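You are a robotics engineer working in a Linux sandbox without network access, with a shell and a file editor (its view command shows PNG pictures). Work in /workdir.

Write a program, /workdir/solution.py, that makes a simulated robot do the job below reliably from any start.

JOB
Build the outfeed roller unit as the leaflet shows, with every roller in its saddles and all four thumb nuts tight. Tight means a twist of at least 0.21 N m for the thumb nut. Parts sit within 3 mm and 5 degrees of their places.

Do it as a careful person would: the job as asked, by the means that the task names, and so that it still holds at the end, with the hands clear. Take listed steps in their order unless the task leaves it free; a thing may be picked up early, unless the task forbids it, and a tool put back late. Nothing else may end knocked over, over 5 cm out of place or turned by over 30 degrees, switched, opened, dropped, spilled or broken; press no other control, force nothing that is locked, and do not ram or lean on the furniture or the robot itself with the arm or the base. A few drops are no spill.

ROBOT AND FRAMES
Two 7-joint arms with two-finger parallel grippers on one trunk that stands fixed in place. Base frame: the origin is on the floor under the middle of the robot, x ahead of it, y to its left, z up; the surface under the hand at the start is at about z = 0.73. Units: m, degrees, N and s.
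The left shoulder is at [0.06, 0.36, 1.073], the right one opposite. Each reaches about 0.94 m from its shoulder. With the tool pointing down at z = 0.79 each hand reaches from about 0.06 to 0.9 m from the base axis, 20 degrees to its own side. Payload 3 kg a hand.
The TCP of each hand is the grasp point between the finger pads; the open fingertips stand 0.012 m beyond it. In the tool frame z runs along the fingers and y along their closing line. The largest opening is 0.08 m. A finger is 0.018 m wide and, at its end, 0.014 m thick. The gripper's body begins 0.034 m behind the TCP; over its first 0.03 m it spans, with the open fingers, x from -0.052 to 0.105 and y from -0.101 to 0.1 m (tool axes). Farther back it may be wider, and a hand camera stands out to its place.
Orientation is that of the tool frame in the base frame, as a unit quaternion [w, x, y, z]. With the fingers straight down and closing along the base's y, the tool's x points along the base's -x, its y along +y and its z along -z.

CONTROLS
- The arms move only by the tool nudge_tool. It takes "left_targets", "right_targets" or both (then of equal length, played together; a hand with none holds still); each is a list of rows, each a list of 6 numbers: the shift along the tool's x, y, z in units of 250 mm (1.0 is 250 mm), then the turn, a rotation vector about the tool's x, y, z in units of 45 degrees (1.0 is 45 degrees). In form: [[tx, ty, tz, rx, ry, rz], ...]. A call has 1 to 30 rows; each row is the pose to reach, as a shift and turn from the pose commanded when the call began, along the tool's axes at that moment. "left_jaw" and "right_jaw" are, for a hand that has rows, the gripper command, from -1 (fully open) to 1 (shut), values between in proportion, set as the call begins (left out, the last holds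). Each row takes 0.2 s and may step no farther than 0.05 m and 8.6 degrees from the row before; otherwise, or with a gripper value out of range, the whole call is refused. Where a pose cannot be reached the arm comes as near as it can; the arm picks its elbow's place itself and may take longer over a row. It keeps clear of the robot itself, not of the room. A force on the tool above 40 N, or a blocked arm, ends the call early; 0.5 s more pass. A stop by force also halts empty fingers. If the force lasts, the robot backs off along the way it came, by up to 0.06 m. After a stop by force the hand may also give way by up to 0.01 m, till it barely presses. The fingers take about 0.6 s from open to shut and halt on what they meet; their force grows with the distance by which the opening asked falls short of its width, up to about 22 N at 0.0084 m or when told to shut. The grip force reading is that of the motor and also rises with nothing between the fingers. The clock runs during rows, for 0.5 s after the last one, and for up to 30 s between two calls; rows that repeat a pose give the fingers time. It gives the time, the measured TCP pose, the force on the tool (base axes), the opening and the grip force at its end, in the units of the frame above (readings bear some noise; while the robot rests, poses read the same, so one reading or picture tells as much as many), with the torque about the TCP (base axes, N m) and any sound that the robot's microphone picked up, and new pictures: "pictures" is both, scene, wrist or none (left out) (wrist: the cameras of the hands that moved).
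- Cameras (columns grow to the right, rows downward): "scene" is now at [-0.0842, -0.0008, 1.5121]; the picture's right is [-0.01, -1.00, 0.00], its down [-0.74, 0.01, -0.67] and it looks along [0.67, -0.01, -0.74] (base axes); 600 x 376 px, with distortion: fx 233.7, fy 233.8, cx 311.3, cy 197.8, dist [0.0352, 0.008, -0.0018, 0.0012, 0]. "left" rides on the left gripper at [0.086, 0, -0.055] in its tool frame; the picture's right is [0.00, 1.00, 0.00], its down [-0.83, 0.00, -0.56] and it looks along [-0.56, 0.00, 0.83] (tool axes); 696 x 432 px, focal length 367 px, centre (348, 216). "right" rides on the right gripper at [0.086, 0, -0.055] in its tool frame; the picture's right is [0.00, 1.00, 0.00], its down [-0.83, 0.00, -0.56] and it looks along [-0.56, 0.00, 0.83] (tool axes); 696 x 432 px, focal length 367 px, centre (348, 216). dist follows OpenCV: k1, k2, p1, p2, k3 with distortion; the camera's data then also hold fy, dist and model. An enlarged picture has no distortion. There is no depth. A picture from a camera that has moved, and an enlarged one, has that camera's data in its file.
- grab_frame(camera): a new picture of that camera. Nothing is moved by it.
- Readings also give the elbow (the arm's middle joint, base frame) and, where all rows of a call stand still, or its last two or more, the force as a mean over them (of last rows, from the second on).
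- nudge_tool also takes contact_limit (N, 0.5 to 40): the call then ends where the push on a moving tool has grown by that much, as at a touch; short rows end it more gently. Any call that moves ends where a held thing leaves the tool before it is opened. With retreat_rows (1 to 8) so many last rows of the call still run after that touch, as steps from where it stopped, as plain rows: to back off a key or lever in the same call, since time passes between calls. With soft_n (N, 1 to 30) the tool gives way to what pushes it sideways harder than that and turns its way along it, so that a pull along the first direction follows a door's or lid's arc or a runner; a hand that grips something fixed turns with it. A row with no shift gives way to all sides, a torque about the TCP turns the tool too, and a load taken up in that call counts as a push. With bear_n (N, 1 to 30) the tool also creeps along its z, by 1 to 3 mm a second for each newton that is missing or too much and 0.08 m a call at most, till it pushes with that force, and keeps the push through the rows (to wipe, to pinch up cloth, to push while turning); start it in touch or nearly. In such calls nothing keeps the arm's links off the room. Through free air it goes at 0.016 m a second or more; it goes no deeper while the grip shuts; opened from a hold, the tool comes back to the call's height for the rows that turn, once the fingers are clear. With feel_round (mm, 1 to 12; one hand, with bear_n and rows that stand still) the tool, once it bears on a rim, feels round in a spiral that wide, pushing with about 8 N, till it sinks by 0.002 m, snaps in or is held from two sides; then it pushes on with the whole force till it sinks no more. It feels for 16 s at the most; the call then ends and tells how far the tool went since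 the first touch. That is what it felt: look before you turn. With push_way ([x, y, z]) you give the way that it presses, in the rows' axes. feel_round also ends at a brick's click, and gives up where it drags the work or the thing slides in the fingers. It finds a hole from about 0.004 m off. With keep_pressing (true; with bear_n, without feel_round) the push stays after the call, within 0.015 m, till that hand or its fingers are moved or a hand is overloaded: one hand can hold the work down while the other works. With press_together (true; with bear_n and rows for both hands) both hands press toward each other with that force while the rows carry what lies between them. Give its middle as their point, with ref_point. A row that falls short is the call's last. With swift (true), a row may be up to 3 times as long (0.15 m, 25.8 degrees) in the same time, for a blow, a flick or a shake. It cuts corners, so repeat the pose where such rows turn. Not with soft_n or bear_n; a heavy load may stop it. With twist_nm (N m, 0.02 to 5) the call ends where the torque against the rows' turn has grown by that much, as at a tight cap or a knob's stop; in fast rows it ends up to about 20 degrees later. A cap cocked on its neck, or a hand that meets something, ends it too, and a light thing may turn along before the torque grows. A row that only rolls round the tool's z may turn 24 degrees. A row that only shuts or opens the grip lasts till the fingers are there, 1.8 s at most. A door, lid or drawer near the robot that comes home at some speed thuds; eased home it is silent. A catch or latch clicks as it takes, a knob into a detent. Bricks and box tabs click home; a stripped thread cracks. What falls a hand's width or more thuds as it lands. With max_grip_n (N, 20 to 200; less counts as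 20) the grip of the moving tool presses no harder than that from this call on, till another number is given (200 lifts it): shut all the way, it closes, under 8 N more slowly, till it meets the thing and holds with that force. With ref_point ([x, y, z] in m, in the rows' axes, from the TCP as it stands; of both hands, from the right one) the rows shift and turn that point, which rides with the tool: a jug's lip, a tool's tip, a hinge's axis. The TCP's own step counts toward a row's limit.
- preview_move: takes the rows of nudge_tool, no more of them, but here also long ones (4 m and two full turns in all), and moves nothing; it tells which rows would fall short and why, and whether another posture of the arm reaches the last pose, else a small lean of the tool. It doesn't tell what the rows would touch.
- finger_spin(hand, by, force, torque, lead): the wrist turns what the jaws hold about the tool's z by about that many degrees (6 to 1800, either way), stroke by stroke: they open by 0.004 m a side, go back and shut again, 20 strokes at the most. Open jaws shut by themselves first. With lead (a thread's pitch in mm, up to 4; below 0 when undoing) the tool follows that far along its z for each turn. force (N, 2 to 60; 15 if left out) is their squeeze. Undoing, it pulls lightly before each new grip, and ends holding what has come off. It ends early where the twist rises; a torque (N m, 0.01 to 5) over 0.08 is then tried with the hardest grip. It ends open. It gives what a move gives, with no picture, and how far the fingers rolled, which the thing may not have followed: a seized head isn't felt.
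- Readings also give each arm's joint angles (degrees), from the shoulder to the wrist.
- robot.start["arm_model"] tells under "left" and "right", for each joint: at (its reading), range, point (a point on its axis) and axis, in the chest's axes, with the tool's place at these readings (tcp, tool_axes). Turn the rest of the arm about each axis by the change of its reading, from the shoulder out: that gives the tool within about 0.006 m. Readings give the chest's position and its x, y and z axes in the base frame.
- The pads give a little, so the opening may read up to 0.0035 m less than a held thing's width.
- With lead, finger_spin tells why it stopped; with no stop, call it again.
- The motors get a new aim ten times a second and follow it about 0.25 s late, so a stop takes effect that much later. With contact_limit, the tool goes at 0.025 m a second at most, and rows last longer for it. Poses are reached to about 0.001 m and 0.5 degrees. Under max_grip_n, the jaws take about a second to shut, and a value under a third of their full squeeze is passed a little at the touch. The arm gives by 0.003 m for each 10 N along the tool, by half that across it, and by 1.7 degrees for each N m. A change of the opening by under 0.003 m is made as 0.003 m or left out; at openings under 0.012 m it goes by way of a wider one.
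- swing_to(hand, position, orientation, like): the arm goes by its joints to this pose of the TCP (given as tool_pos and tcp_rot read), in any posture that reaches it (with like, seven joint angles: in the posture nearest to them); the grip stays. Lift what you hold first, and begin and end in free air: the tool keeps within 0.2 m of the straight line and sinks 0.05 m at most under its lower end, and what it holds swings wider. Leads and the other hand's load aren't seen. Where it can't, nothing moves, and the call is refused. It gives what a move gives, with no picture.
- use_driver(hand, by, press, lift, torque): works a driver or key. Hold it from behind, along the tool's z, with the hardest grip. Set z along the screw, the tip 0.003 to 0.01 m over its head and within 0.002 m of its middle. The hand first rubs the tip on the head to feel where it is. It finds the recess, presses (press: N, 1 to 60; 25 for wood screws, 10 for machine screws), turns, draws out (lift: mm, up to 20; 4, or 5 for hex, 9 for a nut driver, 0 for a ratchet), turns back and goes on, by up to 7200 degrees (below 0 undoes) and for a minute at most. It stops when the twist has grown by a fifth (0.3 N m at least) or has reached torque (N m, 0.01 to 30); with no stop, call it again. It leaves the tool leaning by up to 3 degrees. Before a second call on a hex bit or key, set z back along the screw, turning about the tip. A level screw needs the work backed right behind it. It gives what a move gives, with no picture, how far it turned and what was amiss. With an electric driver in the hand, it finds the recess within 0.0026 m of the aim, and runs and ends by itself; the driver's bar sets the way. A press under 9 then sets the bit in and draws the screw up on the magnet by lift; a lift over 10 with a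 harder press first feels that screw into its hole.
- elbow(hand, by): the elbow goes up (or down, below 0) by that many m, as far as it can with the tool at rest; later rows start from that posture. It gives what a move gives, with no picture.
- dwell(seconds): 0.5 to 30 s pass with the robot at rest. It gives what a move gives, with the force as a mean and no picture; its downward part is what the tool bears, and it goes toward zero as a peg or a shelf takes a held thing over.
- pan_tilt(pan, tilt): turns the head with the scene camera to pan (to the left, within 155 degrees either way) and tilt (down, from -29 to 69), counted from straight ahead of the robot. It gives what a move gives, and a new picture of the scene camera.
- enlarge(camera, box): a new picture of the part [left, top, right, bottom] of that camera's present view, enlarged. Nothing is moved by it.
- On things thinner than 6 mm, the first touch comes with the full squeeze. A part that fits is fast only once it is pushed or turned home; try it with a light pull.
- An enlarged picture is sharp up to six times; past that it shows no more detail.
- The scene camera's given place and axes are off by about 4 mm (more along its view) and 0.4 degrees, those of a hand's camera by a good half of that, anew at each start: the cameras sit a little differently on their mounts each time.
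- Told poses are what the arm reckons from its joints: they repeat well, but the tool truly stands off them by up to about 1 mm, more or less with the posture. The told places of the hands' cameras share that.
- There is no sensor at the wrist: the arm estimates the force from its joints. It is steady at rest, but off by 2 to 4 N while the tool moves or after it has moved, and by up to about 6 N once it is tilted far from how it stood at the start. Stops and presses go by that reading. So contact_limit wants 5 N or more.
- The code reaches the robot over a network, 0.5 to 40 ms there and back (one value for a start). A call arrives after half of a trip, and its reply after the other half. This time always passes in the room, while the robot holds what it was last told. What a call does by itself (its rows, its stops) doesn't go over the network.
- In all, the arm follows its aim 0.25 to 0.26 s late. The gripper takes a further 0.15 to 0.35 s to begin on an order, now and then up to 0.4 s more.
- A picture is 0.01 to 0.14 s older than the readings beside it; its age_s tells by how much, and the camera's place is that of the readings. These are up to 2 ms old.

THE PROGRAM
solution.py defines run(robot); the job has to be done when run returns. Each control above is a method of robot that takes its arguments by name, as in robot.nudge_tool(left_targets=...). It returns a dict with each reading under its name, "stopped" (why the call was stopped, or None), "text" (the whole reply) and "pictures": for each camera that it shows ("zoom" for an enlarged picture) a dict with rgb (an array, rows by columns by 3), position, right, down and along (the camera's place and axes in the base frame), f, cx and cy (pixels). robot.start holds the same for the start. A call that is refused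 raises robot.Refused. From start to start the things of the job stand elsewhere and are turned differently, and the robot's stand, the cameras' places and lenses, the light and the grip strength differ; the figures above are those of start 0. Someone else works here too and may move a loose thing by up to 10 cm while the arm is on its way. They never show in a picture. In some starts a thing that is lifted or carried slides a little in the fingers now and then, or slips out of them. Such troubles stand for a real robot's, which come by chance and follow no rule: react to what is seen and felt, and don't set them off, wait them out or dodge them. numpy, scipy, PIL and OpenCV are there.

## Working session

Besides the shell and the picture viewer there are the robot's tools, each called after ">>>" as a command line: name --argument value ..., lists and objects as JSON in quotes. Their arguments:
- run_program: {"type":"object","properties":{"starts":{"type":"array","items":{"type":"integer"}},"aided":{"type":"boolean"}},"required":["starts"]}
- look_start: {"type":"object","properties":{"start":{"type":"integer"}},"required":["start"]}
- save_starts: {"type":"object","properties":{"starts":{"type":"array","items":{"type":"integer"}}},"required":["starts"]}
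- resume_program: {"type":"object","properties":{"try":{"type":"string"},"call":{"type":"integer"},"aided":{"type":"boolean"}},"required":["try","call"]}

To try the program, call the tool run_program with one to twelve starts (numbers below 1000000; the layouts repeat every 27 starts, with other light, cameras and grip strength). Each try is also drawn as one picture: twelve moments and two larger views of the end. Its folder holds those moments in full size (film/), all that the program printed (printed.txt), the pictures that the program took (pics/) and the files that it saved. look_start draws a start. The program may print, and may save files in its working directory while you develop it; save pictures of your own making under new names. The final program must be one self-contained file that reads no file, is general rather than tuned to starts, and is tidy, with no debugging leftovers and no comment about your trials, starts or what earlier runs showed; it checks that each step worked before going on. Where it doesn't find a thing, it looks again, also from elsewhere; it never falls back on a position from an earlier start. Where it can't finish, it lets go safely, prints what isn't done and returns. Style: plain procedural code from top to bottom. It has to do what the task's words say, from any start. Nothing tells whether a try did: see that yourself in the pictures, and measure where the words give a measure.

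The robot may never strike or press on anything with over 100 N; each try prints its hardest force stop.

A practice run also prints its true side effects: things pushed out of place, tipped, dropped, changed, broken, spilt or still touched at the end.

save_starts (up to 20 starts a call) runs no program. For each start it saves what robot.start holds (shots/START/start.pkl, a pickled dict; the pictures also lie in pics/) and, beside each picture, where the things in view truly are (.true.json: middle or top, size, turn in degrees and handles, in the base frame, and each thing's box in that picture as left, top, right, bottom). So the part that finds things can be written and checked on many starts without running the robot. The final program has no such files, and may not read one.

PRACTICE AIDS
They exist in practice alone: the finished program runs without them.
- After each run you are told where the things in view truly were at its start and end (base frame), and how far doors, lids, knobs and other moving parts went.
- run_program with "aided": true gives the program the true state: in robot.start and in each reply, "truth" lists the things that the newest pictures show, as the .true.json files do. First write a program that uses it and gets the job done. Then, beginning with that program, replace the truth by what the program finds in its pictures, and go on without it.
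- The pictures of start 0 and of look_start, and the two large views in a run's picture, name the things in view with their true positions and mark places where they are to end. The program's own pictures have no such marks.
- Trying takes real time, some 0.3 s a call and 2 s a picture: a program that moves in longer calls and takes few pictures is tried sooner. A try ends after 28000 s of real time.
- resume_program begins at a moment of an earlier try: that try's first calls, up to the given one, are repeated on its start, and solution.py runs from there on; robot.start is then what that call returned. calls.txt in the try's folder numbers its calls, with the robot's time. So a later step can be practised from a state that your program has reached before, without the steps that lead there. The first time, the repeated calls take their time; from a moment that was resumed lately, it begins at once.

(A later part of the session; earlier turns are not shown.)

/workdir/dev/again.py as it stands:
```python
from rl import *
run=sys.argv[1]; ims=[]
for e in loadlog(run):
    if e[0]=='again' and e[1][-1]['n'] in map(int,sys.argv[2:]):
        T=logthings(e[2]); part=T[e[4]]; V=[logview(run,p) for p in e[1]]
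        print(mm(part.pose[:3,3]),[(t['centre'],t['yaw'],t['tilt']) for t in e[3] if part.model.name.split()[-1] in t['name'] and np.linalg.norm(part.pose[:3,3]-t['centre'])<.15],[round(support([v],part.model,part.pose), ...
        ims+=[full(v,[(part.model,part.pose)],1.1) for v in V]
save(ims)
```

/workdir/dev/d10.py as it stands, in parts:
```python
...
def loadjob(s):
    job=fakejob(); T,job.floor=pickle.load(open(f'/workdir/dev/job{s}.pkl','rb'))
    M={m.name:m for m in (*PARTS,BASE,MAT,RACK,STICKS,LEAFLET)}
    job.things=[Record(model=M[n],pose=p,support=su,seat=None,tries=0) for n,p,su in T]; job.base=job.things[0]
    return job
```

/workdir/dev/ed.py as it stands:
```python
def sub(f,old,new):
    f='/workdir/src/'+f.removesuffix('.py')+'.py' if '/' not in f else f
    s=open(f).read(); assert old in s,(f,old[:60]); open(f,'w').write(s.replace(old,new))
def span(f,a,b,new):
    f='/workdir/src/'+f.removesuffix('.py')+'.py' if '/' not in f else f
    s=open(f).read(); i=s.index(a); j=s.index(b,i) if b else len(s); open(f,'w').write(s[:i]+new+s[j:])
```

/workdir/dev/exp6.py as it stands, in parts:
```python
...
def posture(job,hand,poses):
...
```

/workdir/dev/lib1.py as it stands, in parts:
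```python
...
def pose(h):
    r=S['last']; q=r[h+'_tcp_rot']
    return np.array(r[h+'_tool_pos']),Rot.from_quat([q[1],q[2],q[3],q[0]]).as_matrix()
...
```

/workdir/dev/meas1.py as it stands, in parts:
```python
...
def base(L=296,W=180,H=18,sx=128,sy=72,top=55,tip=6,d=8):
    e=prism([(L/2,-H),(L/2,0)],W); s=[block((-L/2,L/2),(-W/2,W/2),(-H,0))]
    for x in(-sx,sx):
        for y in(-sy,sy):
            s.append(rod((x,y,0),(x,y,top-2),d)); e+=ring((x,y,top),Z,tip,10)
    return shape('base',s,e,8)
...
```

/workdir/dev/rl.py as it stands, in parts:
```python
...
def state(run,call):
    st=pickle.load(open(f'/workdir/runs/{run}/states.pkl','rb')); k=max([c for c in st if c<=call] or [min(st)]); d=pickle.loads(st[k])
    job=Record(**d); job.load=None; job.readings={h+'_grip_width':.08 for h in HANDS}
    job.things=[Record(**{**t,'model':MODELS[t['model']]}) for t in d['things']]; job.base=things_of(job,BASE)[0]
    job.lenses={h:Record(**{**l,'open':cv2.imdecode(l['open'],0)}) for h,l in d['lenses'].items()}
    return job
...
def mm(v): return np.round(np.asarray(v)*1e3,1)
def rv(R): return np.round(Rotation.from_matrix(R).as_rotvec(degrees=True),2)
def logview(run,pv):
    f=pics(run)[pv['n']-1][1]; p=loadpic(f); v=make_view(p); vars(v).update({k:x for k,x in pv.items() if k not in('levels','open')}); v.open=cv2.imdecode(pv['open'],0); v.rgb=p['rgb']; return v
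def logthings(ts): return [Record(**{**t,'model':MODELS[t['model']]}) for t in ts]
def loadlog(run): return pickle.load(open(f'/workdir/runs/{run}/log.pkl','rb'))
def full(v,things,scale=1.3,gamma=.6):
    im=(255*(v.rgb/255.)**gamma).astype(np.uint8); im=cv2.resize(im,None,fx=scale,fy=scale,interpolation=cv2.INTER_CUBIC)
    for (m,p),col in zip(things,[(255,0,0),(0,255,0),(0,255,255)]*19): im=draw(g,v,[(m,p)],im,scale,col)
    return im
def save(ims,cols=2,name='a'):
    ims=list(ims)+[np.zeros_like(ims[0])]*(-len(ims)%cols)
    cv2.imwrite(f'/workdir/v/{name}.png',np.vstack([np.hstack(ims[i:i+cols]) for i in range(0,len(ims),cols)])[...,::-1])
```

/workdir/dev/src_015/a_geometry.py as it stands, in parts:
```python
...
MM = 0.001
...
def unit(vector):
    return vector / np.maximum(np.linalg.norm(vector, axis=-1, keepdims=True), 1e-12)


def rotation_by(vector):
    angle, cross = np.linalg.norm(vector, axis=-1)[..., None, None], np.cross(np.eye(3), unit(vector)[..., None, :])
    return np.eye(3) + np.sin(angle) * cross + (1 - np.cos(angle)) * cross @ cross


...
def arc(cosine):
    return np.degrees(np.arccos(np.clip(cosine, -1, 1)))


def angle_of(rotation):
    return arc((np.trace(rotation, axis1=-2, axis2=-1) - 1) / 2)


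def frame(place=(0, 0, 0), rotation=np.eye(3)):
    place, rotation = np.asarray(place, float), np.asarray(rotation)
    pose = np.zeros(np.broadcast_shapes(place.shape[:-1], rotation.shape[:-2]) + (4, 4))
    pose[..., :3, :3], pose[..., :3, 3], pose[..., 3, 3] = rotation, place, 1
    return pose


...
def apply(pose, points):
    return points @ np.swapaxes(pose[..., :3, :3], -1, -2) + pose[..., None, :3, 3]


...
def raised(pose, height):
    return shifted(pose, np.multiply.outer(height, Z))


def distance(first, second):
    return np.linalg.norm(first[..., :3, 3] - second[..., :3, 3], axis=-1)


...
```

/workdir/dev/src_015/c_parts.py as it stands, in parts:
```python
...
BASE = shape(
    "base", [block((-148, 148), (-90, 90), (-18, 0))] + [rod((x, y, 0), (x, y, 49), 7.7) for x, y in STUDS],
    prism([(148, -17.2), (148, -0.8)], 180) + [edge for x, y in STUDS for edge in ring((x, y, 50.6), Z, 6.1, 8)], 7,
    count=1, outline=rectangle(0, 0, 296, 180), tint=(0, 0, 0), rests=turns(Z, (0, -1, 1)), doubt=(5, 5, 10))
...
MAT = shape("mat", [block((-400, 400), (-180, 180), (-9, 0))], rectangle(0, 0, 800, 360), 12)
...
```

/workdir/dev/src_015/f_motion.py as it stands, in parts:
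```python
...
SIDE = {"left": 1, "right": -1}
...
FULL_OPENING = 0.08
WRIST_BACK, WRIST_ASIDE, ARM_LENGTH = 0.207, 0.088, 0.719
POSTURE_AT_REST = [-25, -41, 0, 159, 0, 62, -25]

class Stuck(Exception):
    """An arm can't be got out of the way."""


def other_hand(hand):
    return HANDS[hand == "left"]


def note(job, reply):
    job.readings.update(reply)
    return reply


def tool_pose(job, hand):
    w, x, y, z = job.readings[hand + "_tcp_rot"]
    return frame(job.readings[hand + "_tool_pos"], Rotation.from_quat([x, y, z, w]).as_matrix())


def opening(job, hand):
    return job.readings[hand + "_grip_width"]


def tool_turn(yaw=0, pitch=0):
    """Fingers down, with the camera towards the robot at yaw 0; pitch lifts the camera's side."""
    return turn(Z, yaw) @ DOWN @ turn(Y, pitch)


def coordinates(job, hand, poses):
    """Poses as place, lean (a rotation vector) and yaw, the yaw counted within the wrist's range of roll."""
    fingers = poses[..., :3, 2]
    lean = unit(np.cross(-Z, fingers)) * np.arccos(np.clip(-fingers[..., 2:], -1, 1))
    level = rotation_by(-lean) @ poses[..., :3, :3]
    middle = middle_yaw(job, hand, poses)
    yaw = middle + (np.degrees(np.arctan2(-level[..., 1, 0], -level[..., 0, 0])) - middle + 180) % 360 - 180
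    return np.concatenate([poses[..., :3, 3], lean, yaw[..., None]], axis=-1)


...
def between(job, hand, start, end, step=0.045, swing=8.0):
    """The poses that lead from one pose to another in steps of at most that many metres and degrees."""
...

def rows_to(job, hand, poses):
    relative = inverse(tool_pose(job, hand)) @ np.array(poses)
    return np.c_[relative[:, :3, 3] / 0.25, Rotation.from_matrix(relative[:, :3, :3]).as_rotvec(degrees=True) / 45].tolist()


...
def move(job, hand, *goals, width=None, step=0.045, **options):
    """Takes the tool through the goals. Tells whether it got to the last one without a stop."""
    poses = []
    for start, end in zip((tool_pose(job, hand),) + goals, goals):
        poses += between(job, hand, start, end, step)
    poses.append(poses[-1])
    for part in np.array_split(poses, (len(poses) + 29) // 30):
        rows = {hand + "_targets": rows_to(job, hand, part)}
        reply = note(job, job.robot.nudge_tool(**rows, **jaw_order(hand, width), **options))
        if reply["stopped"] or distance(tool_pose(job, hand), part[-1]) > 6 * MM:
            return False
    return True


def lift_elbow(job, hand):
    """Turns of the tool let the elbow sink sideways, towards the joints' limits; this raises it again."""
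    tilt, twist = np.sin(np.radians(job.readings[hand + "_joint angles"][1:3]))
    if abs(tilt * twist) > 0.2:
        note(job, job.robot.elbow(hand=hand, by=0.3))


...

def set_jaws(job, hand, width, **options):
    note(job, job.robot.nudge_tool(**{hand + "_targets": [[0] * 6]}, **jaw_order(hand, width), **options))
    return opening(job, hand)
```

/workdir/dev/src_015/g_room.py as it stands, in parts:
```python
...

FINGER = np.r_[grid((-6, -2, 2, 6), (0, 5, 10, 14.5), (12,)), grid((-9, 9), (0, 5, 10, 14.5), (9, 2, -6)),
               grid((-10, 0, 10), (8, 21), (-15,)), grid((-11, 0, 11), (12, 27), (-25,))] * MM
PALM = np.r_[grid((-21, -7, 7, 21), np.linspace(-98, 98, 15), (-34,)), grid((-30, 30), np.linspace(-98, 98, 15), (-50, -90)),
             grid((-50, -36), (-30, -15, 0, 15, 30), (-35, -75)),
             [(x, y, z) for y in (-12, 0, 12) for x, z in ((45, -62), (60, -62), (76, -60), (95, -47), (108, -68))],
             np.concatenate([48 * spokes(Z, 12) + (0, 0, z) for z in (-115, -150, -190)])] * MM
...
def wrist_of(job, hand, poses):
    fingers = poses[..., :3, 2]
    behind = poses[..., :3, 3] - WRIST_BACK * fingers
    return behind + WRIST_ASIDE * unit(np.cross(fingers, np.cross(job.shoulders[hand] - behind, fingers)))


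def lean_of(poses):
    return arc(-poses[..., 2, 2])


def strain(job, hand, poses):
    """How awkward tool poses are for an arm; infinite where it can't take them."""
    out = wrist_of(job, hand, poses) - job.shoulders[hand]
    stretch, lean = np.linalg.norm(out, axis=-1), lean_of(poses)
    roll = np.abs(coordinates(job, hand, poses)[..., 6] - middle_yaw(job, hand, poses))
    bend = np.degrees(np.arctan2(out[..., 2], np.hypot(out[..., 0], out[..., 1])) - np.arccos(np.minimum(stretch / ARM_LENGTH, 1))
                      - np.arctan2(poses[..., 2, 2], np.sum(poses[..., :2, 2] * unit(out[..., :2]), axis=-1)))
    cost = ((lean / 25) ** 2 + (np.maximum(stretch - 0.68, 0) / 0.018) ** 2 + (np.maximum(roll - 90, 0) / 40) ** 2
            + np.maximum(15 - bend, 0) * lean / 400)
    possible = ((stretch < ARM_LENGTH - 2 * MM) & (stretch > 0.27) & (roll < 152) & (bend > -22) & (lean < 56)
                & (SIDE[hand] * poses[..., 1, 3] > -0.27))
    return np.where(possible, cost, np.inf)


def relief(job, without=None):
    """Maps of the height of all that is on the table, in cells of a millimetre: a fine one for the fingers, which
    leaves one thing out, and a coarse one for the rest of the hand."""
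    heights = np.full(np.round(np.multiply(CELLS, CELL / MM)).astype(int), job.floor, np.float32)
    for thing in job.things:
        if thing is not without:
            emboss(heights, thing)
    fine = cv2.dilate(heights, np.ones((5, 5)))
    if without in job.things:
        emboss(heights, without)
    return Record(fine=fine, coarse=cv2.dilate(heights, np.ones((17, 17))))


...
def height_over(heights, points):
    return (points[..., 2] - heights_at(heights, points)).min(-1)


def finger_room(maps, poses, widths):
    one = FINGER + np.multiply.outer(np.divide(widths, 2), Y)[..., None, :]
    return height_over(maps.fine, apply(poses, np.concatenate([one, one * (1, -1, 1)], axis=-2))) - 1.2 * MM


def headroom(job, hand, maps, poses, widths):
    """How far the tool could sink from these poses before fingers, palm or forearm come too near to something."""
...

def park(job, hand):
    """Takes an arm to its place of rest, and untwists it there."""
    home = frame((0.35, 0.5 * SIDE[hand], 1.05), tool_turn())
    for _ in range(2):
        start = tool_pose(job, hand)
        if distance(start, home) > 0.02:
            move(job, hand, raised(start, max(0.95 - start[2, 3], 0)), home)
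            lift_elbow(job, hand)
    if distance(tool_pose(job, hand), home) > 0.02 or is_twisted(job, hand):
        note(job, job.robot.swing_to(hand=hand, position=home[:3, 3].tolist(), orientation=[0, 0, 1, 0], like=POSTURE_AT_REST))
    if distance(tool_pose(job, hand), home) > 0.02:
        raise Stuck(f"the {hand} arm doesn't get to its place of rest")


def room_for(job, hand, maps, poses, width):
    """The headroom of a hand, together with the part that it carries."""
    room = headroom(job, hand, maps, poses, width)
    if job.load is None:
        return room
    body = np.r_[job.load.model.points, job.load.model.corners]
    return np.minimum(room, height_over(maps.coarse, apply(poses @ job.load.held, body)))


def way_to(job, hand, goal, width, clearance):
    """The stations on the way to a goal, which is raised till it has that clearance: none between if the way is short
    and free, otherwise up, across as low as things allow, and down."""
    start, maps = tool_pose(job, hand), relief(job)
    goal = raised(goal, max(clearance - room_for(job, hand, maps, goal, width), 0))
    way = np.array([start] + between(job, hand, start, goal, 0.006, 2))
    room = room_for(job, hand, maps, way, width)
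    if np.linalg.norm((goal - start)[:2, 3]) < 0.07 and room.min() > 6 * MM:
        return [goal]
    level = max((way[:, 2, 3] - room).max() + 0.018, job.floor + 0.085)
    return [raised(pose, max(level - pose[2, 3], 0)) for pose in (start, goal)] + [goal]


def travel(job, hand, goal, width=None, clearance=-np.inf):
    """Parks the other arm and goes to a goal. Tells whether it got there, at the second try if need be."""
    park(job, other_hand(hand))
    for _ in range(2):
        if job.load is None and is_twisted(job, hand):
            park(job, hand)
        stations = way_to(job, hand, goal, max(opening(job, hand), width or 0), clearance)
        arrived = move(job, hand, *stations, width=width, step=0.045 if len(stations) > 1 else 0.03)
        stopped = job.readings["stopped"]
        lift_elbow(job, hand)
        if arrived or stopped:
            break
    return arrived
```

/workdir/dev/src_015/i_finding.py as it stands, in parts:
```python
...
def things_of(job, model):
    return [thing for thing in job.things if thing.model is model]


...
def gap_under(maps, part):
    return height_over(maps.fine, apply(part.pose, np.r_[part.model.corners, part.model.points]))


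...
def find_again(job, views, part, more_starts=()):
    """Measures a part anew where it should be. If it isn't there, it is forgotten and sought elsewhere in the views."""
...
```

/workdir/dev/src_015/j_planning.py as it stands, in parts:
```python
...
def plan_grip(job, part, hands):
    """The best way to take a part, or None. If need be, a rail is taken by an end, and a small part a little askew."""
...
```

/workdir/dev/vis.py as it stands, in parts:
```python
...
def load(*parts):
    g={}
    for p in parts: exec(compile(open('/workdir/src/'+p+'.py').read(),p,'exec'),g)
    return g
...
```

```bash
cd /workdir && f() { awk "/c$2 p[0-9]+\] ==/,/c$3 p[0-9]+\] ==/" runs/$1/printed.txt | grep -v -E "elbow|swing|STOP.*as much" | sed -E 's/ +/ /g' | cut -c1-130; }; f 015_start2 828 868; f 015_start8 542 586 | head -32; f 015_start3 846 885 | head -20
```

```text
[1120 c828 p305] == keeper strip try 0 at [ 708 -251 752] up [-0. 0. 1.] real 958
[1131 c833 p307] found True seat None sup 0.69 moved [-0.6 -0.4 1.9] terr [-1.7 0.6 1.1]
[1131 c833 p307] grip right c2.3 w22+25 lean 3 held [-62. -0. 8.]
[1136 c837 p307] take right
[1136 c838 p308] load True w21.3 sup 0.65 d [-1.4 -0. 0.2] [ 0. -0.9 -0.1]
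[1141 c841 p309] load True w21.3 sup 0.68 d [-0. 0. 0.] [-0. -0.2 0. ]
[1141 c841 p309] unit True [-0.4 0.1 0.1] [-0.01, -0.0, 0.01]
[1143 c843 p310] load True w21.3 sup 0.63 d [-0. -0. 0.] [-0. 0.2 -0. ]
[1143 c843 p310] unit True [0.1 0.1 0. ] [-0.0, 0.0, -0.06]
[1146 c844 p310] move right True err [0.7 0.1 2.1] [ 0.4 0.2 -0.1] goal [642 -2 802] lean 1 [26.8, 44.3, 5.5, 93.8, -6.3, 42.6, -5
[1146 c845 p311] load True w21.3 sup 0.64 d [ 0.1 -0. -0. ] [-0. -0. -0.]
[1146 c845 p311] insert True
[1151 c851 p313] unit True [-0.2 -0.2 -0.1] [-0.01, -0.01, 0.06]
[1151 c851 p313] found True seat None sup 0.68 moved [-0.4 -0.7 0.1] terr [-0.8 -0.8 1.3]
[1151 c851 p313] == keeper strip try 0 at [ 709 -306 752] up [-0. 0. 1.] real 976
[1157 c855 p315] found True seat None sup 0.70 moved [-0.9 -0.3 1.5] terr [-1.8 0.6 0.6]
[1157 c855 p315] grip right c4.9 w22+25 lean 3 held [-58. -0. 10.]
[1163 c859 p315] take right
[1163 c860 p316] load True w21.3 sup 0.58 d [-2.5 -0. -0.9] [ 0. -1.1 -0.1]
[1163 c860 p316] insert False
[1169 c862 p316] move right False err [0.2 0.5 0.7] [ 0.2 -0.2 0.5] goal [ 571 -232 753] lean 2 [13.1, 32.0, 0.8, 129.0, -5.1, 19.
[1174 c868 p318] found True seat None sup 0.68 moved [-0.6 -1.3 0.9] terr [-1. -1.3 1.3]
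[1174 c868 p318] set_down None
[1174 c868 p318] == keeper strip try 1 at [643 60 796] up [0. 0.1 1. ] real 988
[741 c542 p258] == keeper strip try 0 at [ 610 -351 753] up [0. 0. 1.] real 763
[748 c546 p260] found True seat None sup 0.69 moved [-0. -0.4 -0.8] terr [ 0.4 -0.2 -0.4]
[748 c546 p260] grip right c2.3 w22+25 lean 1 held [-62. -0. 8.]
[754 c550 p260] take right
[754 c551 p261] load True w21.6 sup 0.60 d [-0.1 -0.1 0. ] [-0. -0.5 -0. ]
[757 c553 p262] load True w21.6 sup 0.63 d [ 0.2 0.1 -0.1] [0. 0.5 0.1]
[757 c553 p262] unit True [-0. -0.6 0.1] [-0.01, -0.0, -0.09]
[759 c555 p263] load True w21.6 sup 0.60 d [-0.1 -0. 0. ] [-0. 0. -0.]
[759 c555 p263] unit True [0. 0.2 0. ] [0.0, 0.0, -0.02]
[762 c556 p263] move right False err [0.3 0. 5. ] [ 0.7 0.2 -0.2] goal [ 545 -102 802] lean 0 [25.7, 26.4, 2.0, 126.7, -0.1, 26.7,
[762 c557 p264] load True w21.6 sup 0.52 d [0. 0. 0.] [ 0. -0.8 -0.1]
[765 c560 p265] load True w21.6 sup 0.59 d [-0. 0. 0.] [ 0. -0. -0.]
[765 c560 p265] unit True [-0. -0.1 0.1] [0.01, -0.0, -0.01]
[768 c561 p265] move right False err [0.2 0.5 3.9] [ 0.7 -0.3 -0. ] goal [ 545 -102 803] lean 1 [26.3, 26.4, 1.6, 126.8, -1.9, 26.
[768 c562 p266] load True w21.6 sup 0.54 d [-0. -0.1 0. ] [-0. -0.2 -0. ]
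[771 c565 p267] load True w21.6 sup 0.57 d [0.1 0. 0. ] [-0. -0.1 0. ]
[771 c565 p267] unit True [-0. 0.1 -0.1] [-0.01, 0.0, 0.03]
[774 c566 p267] move right False err [ 0.3 -0. 3.8] [ 0.8 0.1 -0.1] goal [ 545 -103 803] lean 1 [25.8, 26.4, 1.9, 126.6, -2.3, 27.
[774 c567 p268] load True w21.6 sup 0.56 d [ 0.1 -0. -3.9] [ 0. -2.2 0. ]
[777 c570 p269] load True w21.6 sup 0.68 d [ 0.1 -0. 0. ] [-0. -0.1 -0. ]
[777 c570 p269] unit True [-0. 0.1 0.1] [0.01, -0.0, -0.01]
[779 c572 p270] load True w21.6 sup 0.68 d [ 0. 0. -0.] [-0. -0. 0.]
[779 c572 p270] insert True
[785 c578 p272] unit True [ 0.2 0.2 -0.3] [-0.01, 0.01, 0.02]
[785 c578 p272] found True seat 1 sup 0.64 moved [ 0.7 -0.6 0.1] terr [ 1. -0.7 1.1]
[785 c578 p272] == thumb nut try 0 at [ 691 -280 746] up [0. 0. 1.] real 798
[790 c582 p274] found True seat None sup 0.72 moved [-0.5 -0.1 0.4] 
[790 c582 p274] grip right c2.6 w29+25 lean 1 held [ 0. -0. 8.]
[797 c586 p274] take right
[797 c587 p275] load True w28.5 sup 0.58 d [-0.1 0. -0.2] [ 0. 0.3 -0. ]
[800 c588 p275] move right True err [-1.8 -0.6 -0. ] [ 0.2 -0.2 0.2] goal [591 60 883] lean 0 [36.8, 34.5, 1.8, 97.8, -0.9, 47.4, 
[800 c589 p276] load True w28.5 sup 0.55 d [0.1 0. 0.1] [-0. -0.1 0. ]
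[1484 c846 p274] == keeper strip try 0 at [ 709 -402 751] up [0. 0. 1.] real 959
[1490 c850 p276] found True seat None sup 0.83 moved [ 1.1 0.5 -0.6] terr [ 0.1 -0.2 -2. ]
[1490 c850 p276] grip right c2.7 w22+25 lean 8 held [-61.5 -0. 13.6]
[1496 c854 p276] take right
[1496 c855 p277] load True w21.8 sup 0.73 d [ 0.1 -0. -0.1] [0. 0.5 0. ]
[1500 c857 p278] load True w21.8 sup 0.71 d [-0.1 0. 0.1] [0. 0.1 0. ]
[1500 c857 p278] unit True [-0.3 0.1 0.4] [0.0, 0.01, -0.16]
[1503 c860 p279] load True w21.8 sup 0.74 d [-0. -0. -0.1] [-0. -0. -0.]
[1503 c860 p279] unit True [ 0.1 -0.3 0.3] [0.02, 0.0, 0.0]
[1505 c861 p279] move right False err [ 1. -0.1 16.4] [ 0.1 -0. 0.2] goal [ 790 -154 799] lean 8 [3.3, 57.1, 15.9, 70.9, -6.6, 51.
[1505 c862 p280] load True w21.7 sup 0.70 d [0. 0. 0.1] [ 0. 0.4 -0. ]
[1508 c866 p281] load True w21.7 sup 0.72 d [ 0. 0. -0.] [-0. -0. -0.]
[1508 c866 p281] unit True [0. 0.1 0.2] [0.0, -0.0, 0.06]
[1510 c868 p282] load True w21.7 sup 0.64 d [ 0.1 -0. -0. ] [0. 0.1 0. ]
[1510 c868 p282] insert True
[1516 c875 p284] unit True [ 0.2 -0.2 0.1] [-0.01, -0.01, -0.03]
[1516 c875 p284] found True seat 0 sup 0.70 moved [-0.1 -1.1 0.2] terr [-0.1 -1.1 -0.1]
[1516 c875 p284] == thumb nut try 0 at [ 686 -349 744] up [ 0. -0. 1.] real 980
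[1522 c879 p286] found True seat None sup 0.74 moved [0.2 0.2 1.1] 
[1522 c879 p286] grip right c2.6 w29+25 lean 2 held [ 0. -0. 8.]
```

```bash
cd /workdir && f() { awk "/c$2 p[0-9]+\] ==/,/c$3 p[0-9]+\] ==/" runs/$1/printed.txt | grep -v -E "elbow|swing|STOP.*as much" | sed -E 's/ +/ /g' | cut -c1-170; }; f 015_start3 249 281; f 015_start3 477 492; f 015_start8 115 146; ./py dev/again.py 015_start3 109; cp v/a.png v/b.png;  ./py dev/again.py 015_start8 75 129; python3 -c "
import cv2,numpy as np
cv2.imwrite('v/a.png',np.vstack([cv2.imread('v/b.png'),cv2.imread('v/a.png')]))"
```

```text
[439 c249 p107] == saddle try 0 at [ 510 -384 736] up [0. 1. 0.] real 384
[469 c257 p108] move right True err [ 0.2 -1.6 -0.2] [-0. -0.1 -0.2] goal [ 505 -378 789] lean 29 [-83.0, 68.7, 73.5, 148.2, -120.7, 75.9, 118.8]
[470 c259 p109] found True seat None sup 0.79 moved [1.3 0.8 1. ] terr [-0.1 -0.3 -0.4]
[470 c259 p109] grip right c19.2 w24+17 lean 30 held [-0. -0. 15.]
[491 c265 p109] move right False err [0.3 0.6 3.6] [-0. -0.2 0.2] goal [ 506 -377 750] lean 30 [-123.2, -44.9, 131.8, 151.7, -13.1, -18.2, 81.3]
[492 c266 p109] take None
[492 c266 p109] == saddle try 1 at [ 511 -383 737] up [-0. 1. 0.] real 407
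[511 c274 p111] found True seat None sup 0.79 moved [ 0.2 -0.3 0.1] terr [ 0.1 -0.6 -0.3]
[511 c274 p111] grip right c19.5 w24+17 lean 30 held [ 0. -0. 12.5]
[533 c280 p111] move right False err [-0.1 -0.4 5.2] [ 0.1 -0.1 0.4] goal [ 507 -379 748] lean 30 [-139.8, -38.7, 157.1, 148.7, 40.2, -21.7, 29.7]
[534 c281 p111] take None
[534 c281 p111] == saddle try 0 at [ 810 -515 735] up [ 0. 1. -0.] real 427
[844 c477 p173] == saddle try 0 at [ 511 -383 737] up [-0. 1. 0.] real 619
[865 c485 p175] found True seat None sup 0.75 moved [-0.1 1. 1.2] terr [-0.6 0.2 0.2]
[865 c485 p175] grip right c18.5 w24+25 lean 30 held [ 0. -0. 12.5]
[884 c491 p175] move right False err [0.4 0.9 4.7] [ 0.4 0. -0.1] goal [ 507 -378 749] lean 30 [-124.6, -44.2, 133.0, 151.7, -11.9, -18.6, 79.7]
[885 c492 p175] take None
[885 c492 p175] == saddle try 1 at [ 511 -382 738] up [-0. 1. 0.] real 638
[169 c115 p73] == saddle try 0 at [ 674 -463 741] up [-1. 0. 0.] real 290
[175 c120 p75] found True seat None sup 0.55 moved [-1.7 2. 9.9] terr -
[175 c120 p75] grip right c28.8 w22+25 lean 6 held [ 0. -0. 3.]
[187 c125 p75] take None
[187 c125 p75] == saddle try 0 at [ 659 -223 749] up [-0. -0. 1.] real 301
[192 c129 p77] found True seat None sup 0.78 moved [-0.6 -1.1 1.2] terr [ 0.2 -0.7 1.2]
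[192 c129 p77] grip right c4.0 w24+17 lean 9 held [ 0. -0. 15.]
[198 c133 p77] take right
[198 c134 p78] load True w23.0 sup 0.51 d [-0.2 0. -0.1] [0. 0. 0.]
[204 c136 p79] load True w23.0 sup 0.58 d [ 0. -0.1 -0. ] [-0. 0.2 -0. ]
[204 c136 p79] unit True [0.1 0.1 0.2] [-0.0, 0.01, -0.12]
[206 c138 p80] load True w23.0 sup 0.55 d [0.1 0.1 0.1] [ 0. -0.1 -0. ]
[206 c138 p80] unit True [ 0.1 -0.1 0.2] [-0.0, -0.0, -0.02]
[209 c139 p80] move right False err [0.5 0.3 0.8] [ 0.1 -0.1 0.1] goal [546 -70 794] lean 8 [13.4, 32.9, 16.4, 117.7, -8.8, 37.4, -144.8]
[209 c140 p81] load True w23.0 sup 0.44 d [0.1 0.1 0.1] [-0. 0.2 0. ]
[209 c140 p81] insert True
[214 c146 p83] unit True [ 0.3 0.7 -0. ] [0.0, 0.0, 0.01]
[214 c146 p83] found True seat 3 sup 0.63 moved [-0.3 0.3 -0.1] terr [ 0.3 -0.7 0.9]
[214 c146 p83] == saddle try 0 at [ 504 -268 749] up [ 0. -0. 1.] real 323
[ 510.5 -384.1  736.6] [([0.512, -0.383, 0.738], -136.0, 90), ([0.545, -0.329, 0.75], -132.0, 0)] [np.float64(0.37), np.float64(0.27)]
[ 674.8 -463.6  741.2] [([0.584, -0.475, 0.742], 87.0, 90)] [np.float64(0.49), np.float64(0.26)]
[ 673.1 -461.5  751.1] [([0.584, -0.475, 0.742], 87.0, 90)] [np.float64(0.21), np.float64(0.24)]
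```

View /workdir/v/a.png

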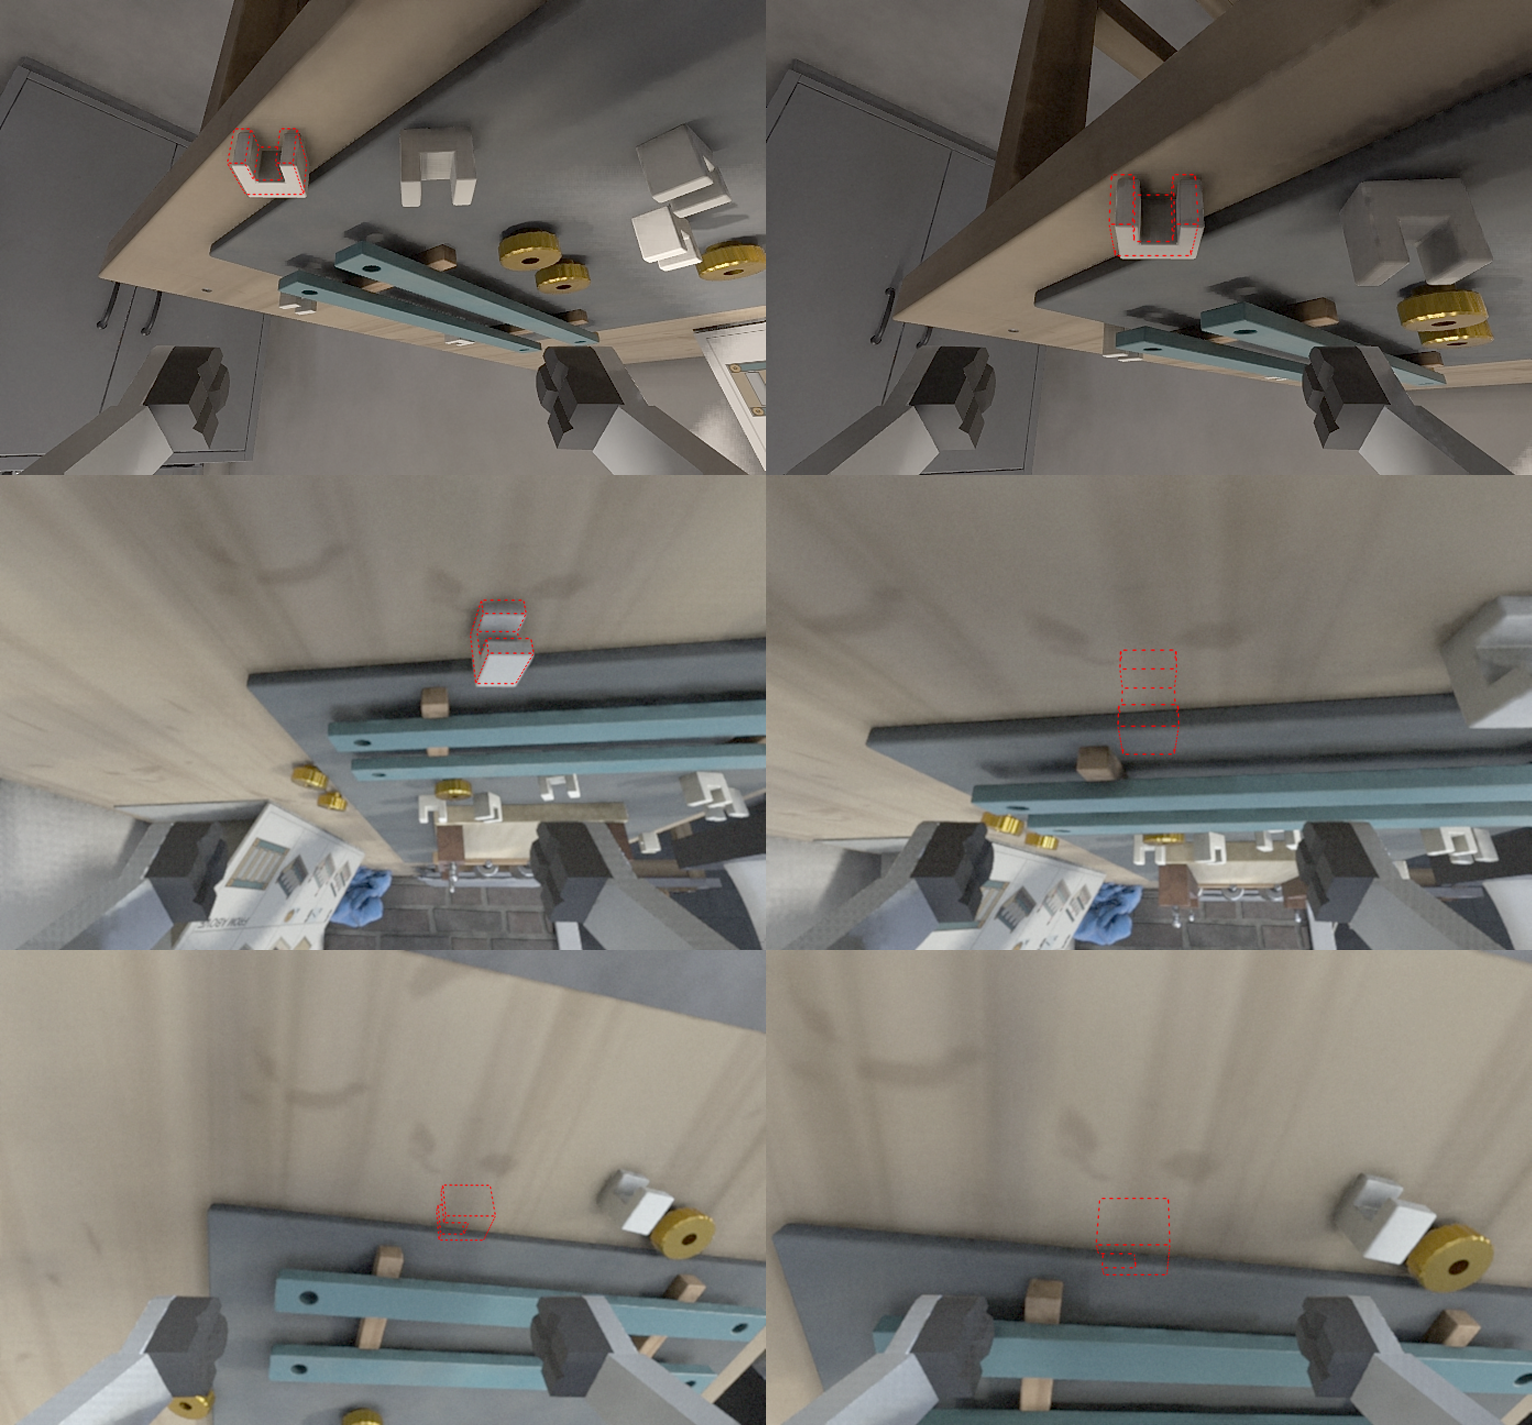

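```bash
cd /workdir && cat > /tmp/a.py <<'E'
from rl import *
run='015_start3'
for kind,vs,ts,truth,k,h in loadlog(run):
    if kind=='again' and vs[-1]['n']==109:
        V=[logview(run,v) for v in vs]; T=logthings(ts); part=T[k]; job=state(run,249); job.things=T; job.base=things_of(job,BASE)[0]
        find_again(job,V,part); mat=things_of(job,MAT)[0]; print(mm(mat.pose[:3,3]),rv(mat.pose[:3,:3]),job.floor,mm(job.base.pose[:3,3]))
        p=plan_grip(job,part,['right']); print(p.opening,mm(p.pose[:3,3]),p.pose[:3,:3]); maps=relief(job,part)
        print(gap_under(maps,part),finger_room(maps,p.pose,p.opening))
        one = FINGER + p.opening/2*Y; P=apply(p.pose,np.r_[one,one*(1,-1,1)]); print(mm(P[np.argsort(P[:,2])[:8]]))
        Q=apply(p.pose,PALM); print(mm(Q[np.argsort(Q[:,2])[:8]]))
        save([full(v,[(MAT,mat.pose)],1.1) for v in V])
E
./py /tmp/a.py
```

```text
[709.2 -91.  736.4] [ 0.1   0.02 89.94] 0.7274494944549198 [716.8 -88.9 757. ]
0.041 [ 506.7 -377.9  750.6] [[-0.6   0.73  0.34]
 [ 0.63  0.69 -0.36]
 [-0.5   0.   -0.87]]
-0.006843085321988074 -0.00043854924444521764
[[ 481.9 -402.6  737.2]
 [ 485.1 -399.5  737.2]
 [ 488.7 -396.   737.2]
 [ 492.4 -392.6  737.2]
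 [ 522.1 -364.4  737.2]
 [ 525.7 -360.9  737.2]
 [ 529.4 -357.5  737.2]
 [ 532.6 -354.4  737.2]]
[[ 425.2 -309.4  743.9]
 [ 433.9 -301.2  743.9]
 [ 442.6 -292.9  743.9]
 [ 410.2 -293.7  755.6]
 [ 418.9 -285.4  755.6]
 [ 427.6 -277.1  755.7]
 [ 432.  -316.7  764.7]
 [ 440.8 -308.4  764.7]]
```

```bash
cd /workdir && grep -l "left the" runs/*/printed.txt; grep -h -B3 -A3 "left the" runs/01[1-5]*/printed.txt | sed -E 's/ +/ /g' | cut -c1-220 | head -60; grep -h SOUND runs/*/printed.txt | cut -c1-150 | head
```

```text
runs/015_start2/printed.txt
[1326 c941 p346] == keeper strip try 0 at [ 577 -172 743] up [-0. -0. 1.] real 1055
[1332 c945 p348] found True seat None sup 0.80 moved [ 0. 0.3 -1.1] terr [-0.7 -0.1 -0.9]
[1332 c945 p348] grip left c5.2 w22+25 lean 8 held [-65.5 -0. 1.9]
[1337 c949 p348] STOP nudge_tool stopped in row 2 (left hand): the held thing left the tool; the commanded pose is now the measured one
[1338 c949 p348] move left False err [ 0.6 -0.2 0.3] [ 0.1 0. -0.1] goal [ 583 -107 792] lean 8 [39.3, 51.4, 4.5, 81.1, -10.6, 54.1, -46.8]
[1338 c949 p348] take left
[1338 c950 p349] load False w0.0 sup 0.19 d [0. 0. 0.] [0. 0. 0.]
[899 c627 p241]    SOUND ['heard: thud']
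```

```bash
cd /workdir && cat > /tmp/e.py <<'E'
from ed import *
# ---- motion
span('f_motion','WRIST_BACK, WRIST_ASIDE','class Stuck','\n\n')
span('f_motion','def coordinates','def rows_to','''def between(start, end, step=0.045, swing=8.0):
    """The poses that lead from one pose to another in steps of at most that many metres and degrees."""
    shift, twist = (end - start)[:3, 3], Rotation.from_matrix(end[:3, :3] @ start[:3, :3].T).as_rotvec()
    count = int(max(np.linalg.norm(shift) / step, np.degrees(np.linalg.norm(twist)) / swing)) + 1
    shares = np.arange(1, count + 1)[:, None] / count
    return list(frame(start[:3, 3] + shares * shift, rotation_by(shares * twist) @ start[:3, :3]))


''')
sub('f_motion','between(job, hand, start, end, step)','between(start, end, step)')
span('f_motion','def lift_elbow','def set_jaws','')
sub('g_room','FINGER = np.r_','WRIST_BACK, WRIST_ASIDE, UPPER_ARM, LOWER_ARM = 0.207, 0.088, 0.3266, 0.3928\nFINGER = np.r_')
span('g_room','def strain','def relief','''def posture(job, hand, poses):
    """Roughly the joint angles at which an arm, with its elbow up, holds the tool at these poses."""
    fingers, out = poses[..., :3, 2], wrist_of(job, hand, poses) - job.shoulders[hand]
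    stretch, out = np.linalg.norm(out, axis=-1), unit(out)
    at_shoulder, at_wrist = (arc((near ** 2 + stretch ** 2 - far ** 2) / (2 * near * stretch))
                             for near, far in ((UPPER_ARM, LOWER_ARM), (LOWER_ARM, UPPER_ARM)))
    heading = -SIDE[hand] * np.degrees(np.arctan2(out[..., 1], out[..., 0]))
    local = np.einsum("...i,...ij->...j", out, poses[..., :3, :3])
    roll = SIDE[hand] * np.degrees(np.arctan2(-local[..., 1], -local[..., 0]))
    return np.stack([heading, arc(out[..., 2]) - at_shoulder - 14.6, 0 * roll, at_shoulder + at_wrist + 26.7, 0 * roll,
                     arc(local[..., 2]) - at_wrist - 12.1, (roll + 225) % 360 - 225], axis=-1)


def strain(job, hand, poses):
    """How awkward tool poses are for an arm; infinite where it can't take them."""
    stretch, lean = np.linalg.norm(wrist_of(job, hand, poses) - job.shoulders[hand], axis=-1), lean_of(poses)
    joints = posture(job, hand, poses)
    bend, roll = joints[..., 5], abs(joints[..., 6] + 45)
    cost = ((lean / 25) ** 2 + (np.maximum(stretch - 0.68, 0) / 0.018) ** 2 + (np.maximum(roll - 90, 0) / 40) ** 2
            + np.maximum(9 - bend, 0) * lean / 400)
    possible = ((stretch < UPPER_ARM + LOWER_ARM - 2 * MM) & (stretch > 0.27) & (roll < 148) & (bend > -25) & (lean < 56)
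                & (SIDE[hand] * poses[..., 1, 3] > -0.25))
    return np.where(possible, cost, np.inf)


''')
sub('g_room','fingers, out = poses[..., :3, 2], wrist_of(job, hand, poses) - job.shoulders[hand]','out = wrist_of(job, hand, poses) - job.shoulders[hand]')
span('g_room','def park',None,'''def room_for(job, hand, maps, poses, width):
    """The headroom of a hand, together with the part that it carries."""
    room = headroom(job, hand, maps, poses, width)
    if job.load is None:
        return room
    body = np.r_[job.load.model.points, job.load.model.corners]
    return np.minimum(room, height_over(maps.coarse, apply(poses @ job.load.held, body)))


def swing_over(job, hand, goal):
    """Rises and swings the arm over a goal, so high that hand and load pass over all even if they tilt on the way.
    Tells whether it got there."""
    start = tool_pose(job, hand)
    span = 0.1 if job.load is None else max(np.linalg.norm(apply(job.load.held, job.load.model.corners), axis=1).max(), 0.1)
    level = job.floor + 0.17 + span * np.sin(np.radians(min(lean_of(start) + lean_of(goal), 90)))
    if start[2, 3] < level - 0.01:
        move(job, hand, raised(start, level - start[2, 3]))
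        if job.readings["stopped"] or tool_pose(job, hand)[2, 3] < level - 0.04:
            return False
    over = raised(goal, max(level - goal[2, 3], 0))
    try:
        note(job, job.robot.swing_to(hand=hand, position=over[:3, 3].tolist(), like=posture(job, hand, over).tolist(),
                                     orientation=np.roll(Rotation.from_matrix(over[:3, :3]).as_quat(), 1).tolist()))
    except job.robot.Refused:
        job.readings["stopped"] = None
    return distance(tool_pose(job, hand), over) < 0.01


def park(job, hand):
    """Takes an arm to its place of rest. Where no swing leads there, it first goes a part of the way straight."""
    home = frame((0.35, 0.5 * SIDE[hand], 1.05), tool_turn())
    for _ in range(4):
        if distance(tool_pose(job, hand), home) < 0.02 or swing_over(job, hand, home) and move(job, hand, home):
            return
        start = tool_pose(job, hand)
        move(job, hand, raised(start, 0.05), *between(raised(start, 0.05), raised(home, 0.05))[:4])
    raise Stuck(f"the {hand} arm doesn't get to its place of rest")


def travel(job, hand, goal, width=None, clearance=-np.inf):
    """Parks the other arm and goes to a goal, which is raised till it has that clearance. A short way is taken as low
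    as things allow, a long one by a swing, if need be from the place of rest. Tells whether it got there."""
    park(job, other_hand(hand))
    start, maps, wide = tool_pose(job, hand), relief(job), max(opening(job, hand), width or 0)
    goal = raised(goal, max(clearance - room_for(job, hand, maps, goal, wide), 0))
    if np.linalg.norm((goal - start)[:2, 3]) < 0.12 and angle_of(start[:3, :3].T @ goal[:3, :3]) < 25:
        lift = 6 * MM - room_for(job, hand, maps, np.array([start] + between(start, goal, 0.006, 2)), wide).min()
        detour = [raised(start, lift), raised(goal, lift)] if lift > 0 else []
        return move(job, hand, *detour, goal, width=width, step=0.03)
    if not swing_over(job, hand, goal):
        if job.readings["stopped"]:
            return False
        park(job, hand)
        if not swing_over(job, hand, goal):
            return False
    return move(job, hand, goal, width=width, step=0.04)
''')
E
./py /tmp/e.py && cat > /tmp/a.py <<'E'
from rl import *
L=pickle.load(open('runs/016_start2/log.pkl','rb')); job=loadjob(2)
print(max(abs(posture(job,h,raised(p,.93-p[2,3]))-like).max() for h,p,like,*_ in L))
E
./py /tmp/a.py; cat dev/d10.py
```

```text
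5.684341886080802e-14
import sys; sys.path.insert(0,'/workdir/dev')
from vis import *
import glob,os
g={}
for f in sorted(glob.glob('/workdir/src/*.py')): exec(compile(open(f).read(),f,'exec'),g)
globals().update(g)
STARTS=[0,1,2,3,5,6,7,8,9,10,12,13]
def raw(s):
    d=pickle.load(open(f'/workdir/runs/010_start{s}/data.pkl','rb'))
    for h,p,t in d['shots']:
        im=cv2.imdecode(p['rgb'],1); H,W=432,696
        hs=[joined(im[t:t+H,:W],im[t:t+H,W:]).swapaxes(0,1) for t in (0,H)]
        p['rgb']=np.ascontiguousarray(joined(*hs).swapaxes(0,1)).clip(0,255).astype(np.uint8)
    return d
def fakejob():
    return Record(corrections={h:np.eye(4) for h in HANDS},readings={h+'_grip_width':.08 for h in HANDS},things=[],mounts={h:frame((.0856,0,-.0545),turn(Y,-34.18)@turn(Z,90)) for h in HANDS},shots={h:[] for h in HANDS},floor=TABLE,base=None,load=None,last_seen=None,hand='right',chance=np.random.default_rng(0),shoulders={h:np.array([.06,.36*SIDE[h],1.073]) for h in HANDS})
def data(s):
    d=raw(s); job=fakejob()
    for h in HANDS: calibrate(job,h,[p for hh,p,t in d['shots'] if hh==h])
    V=[tool_view(job,h,p) for h,p,t in d['shots']]
    for v,(h,p,t) in zip(V,d['shots']): v.hand=h; v.rgb=p['rgb']
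    return job,V,d
def loadjob(s):
    job=fakejob(); T,job.floor=pickle.load(open(f'/workdir/dev/job{s}.pkl','rb'))
    M={m.name:m for m in (*PARTS,BASE,MAT,RACK,STICKS,LEAFLET)}
    job.things=[Record(model=M[n],pose=p,support=su,seat=None,tries=0) for n,p,su in T]; job.base=job.things[0]
    return job
```

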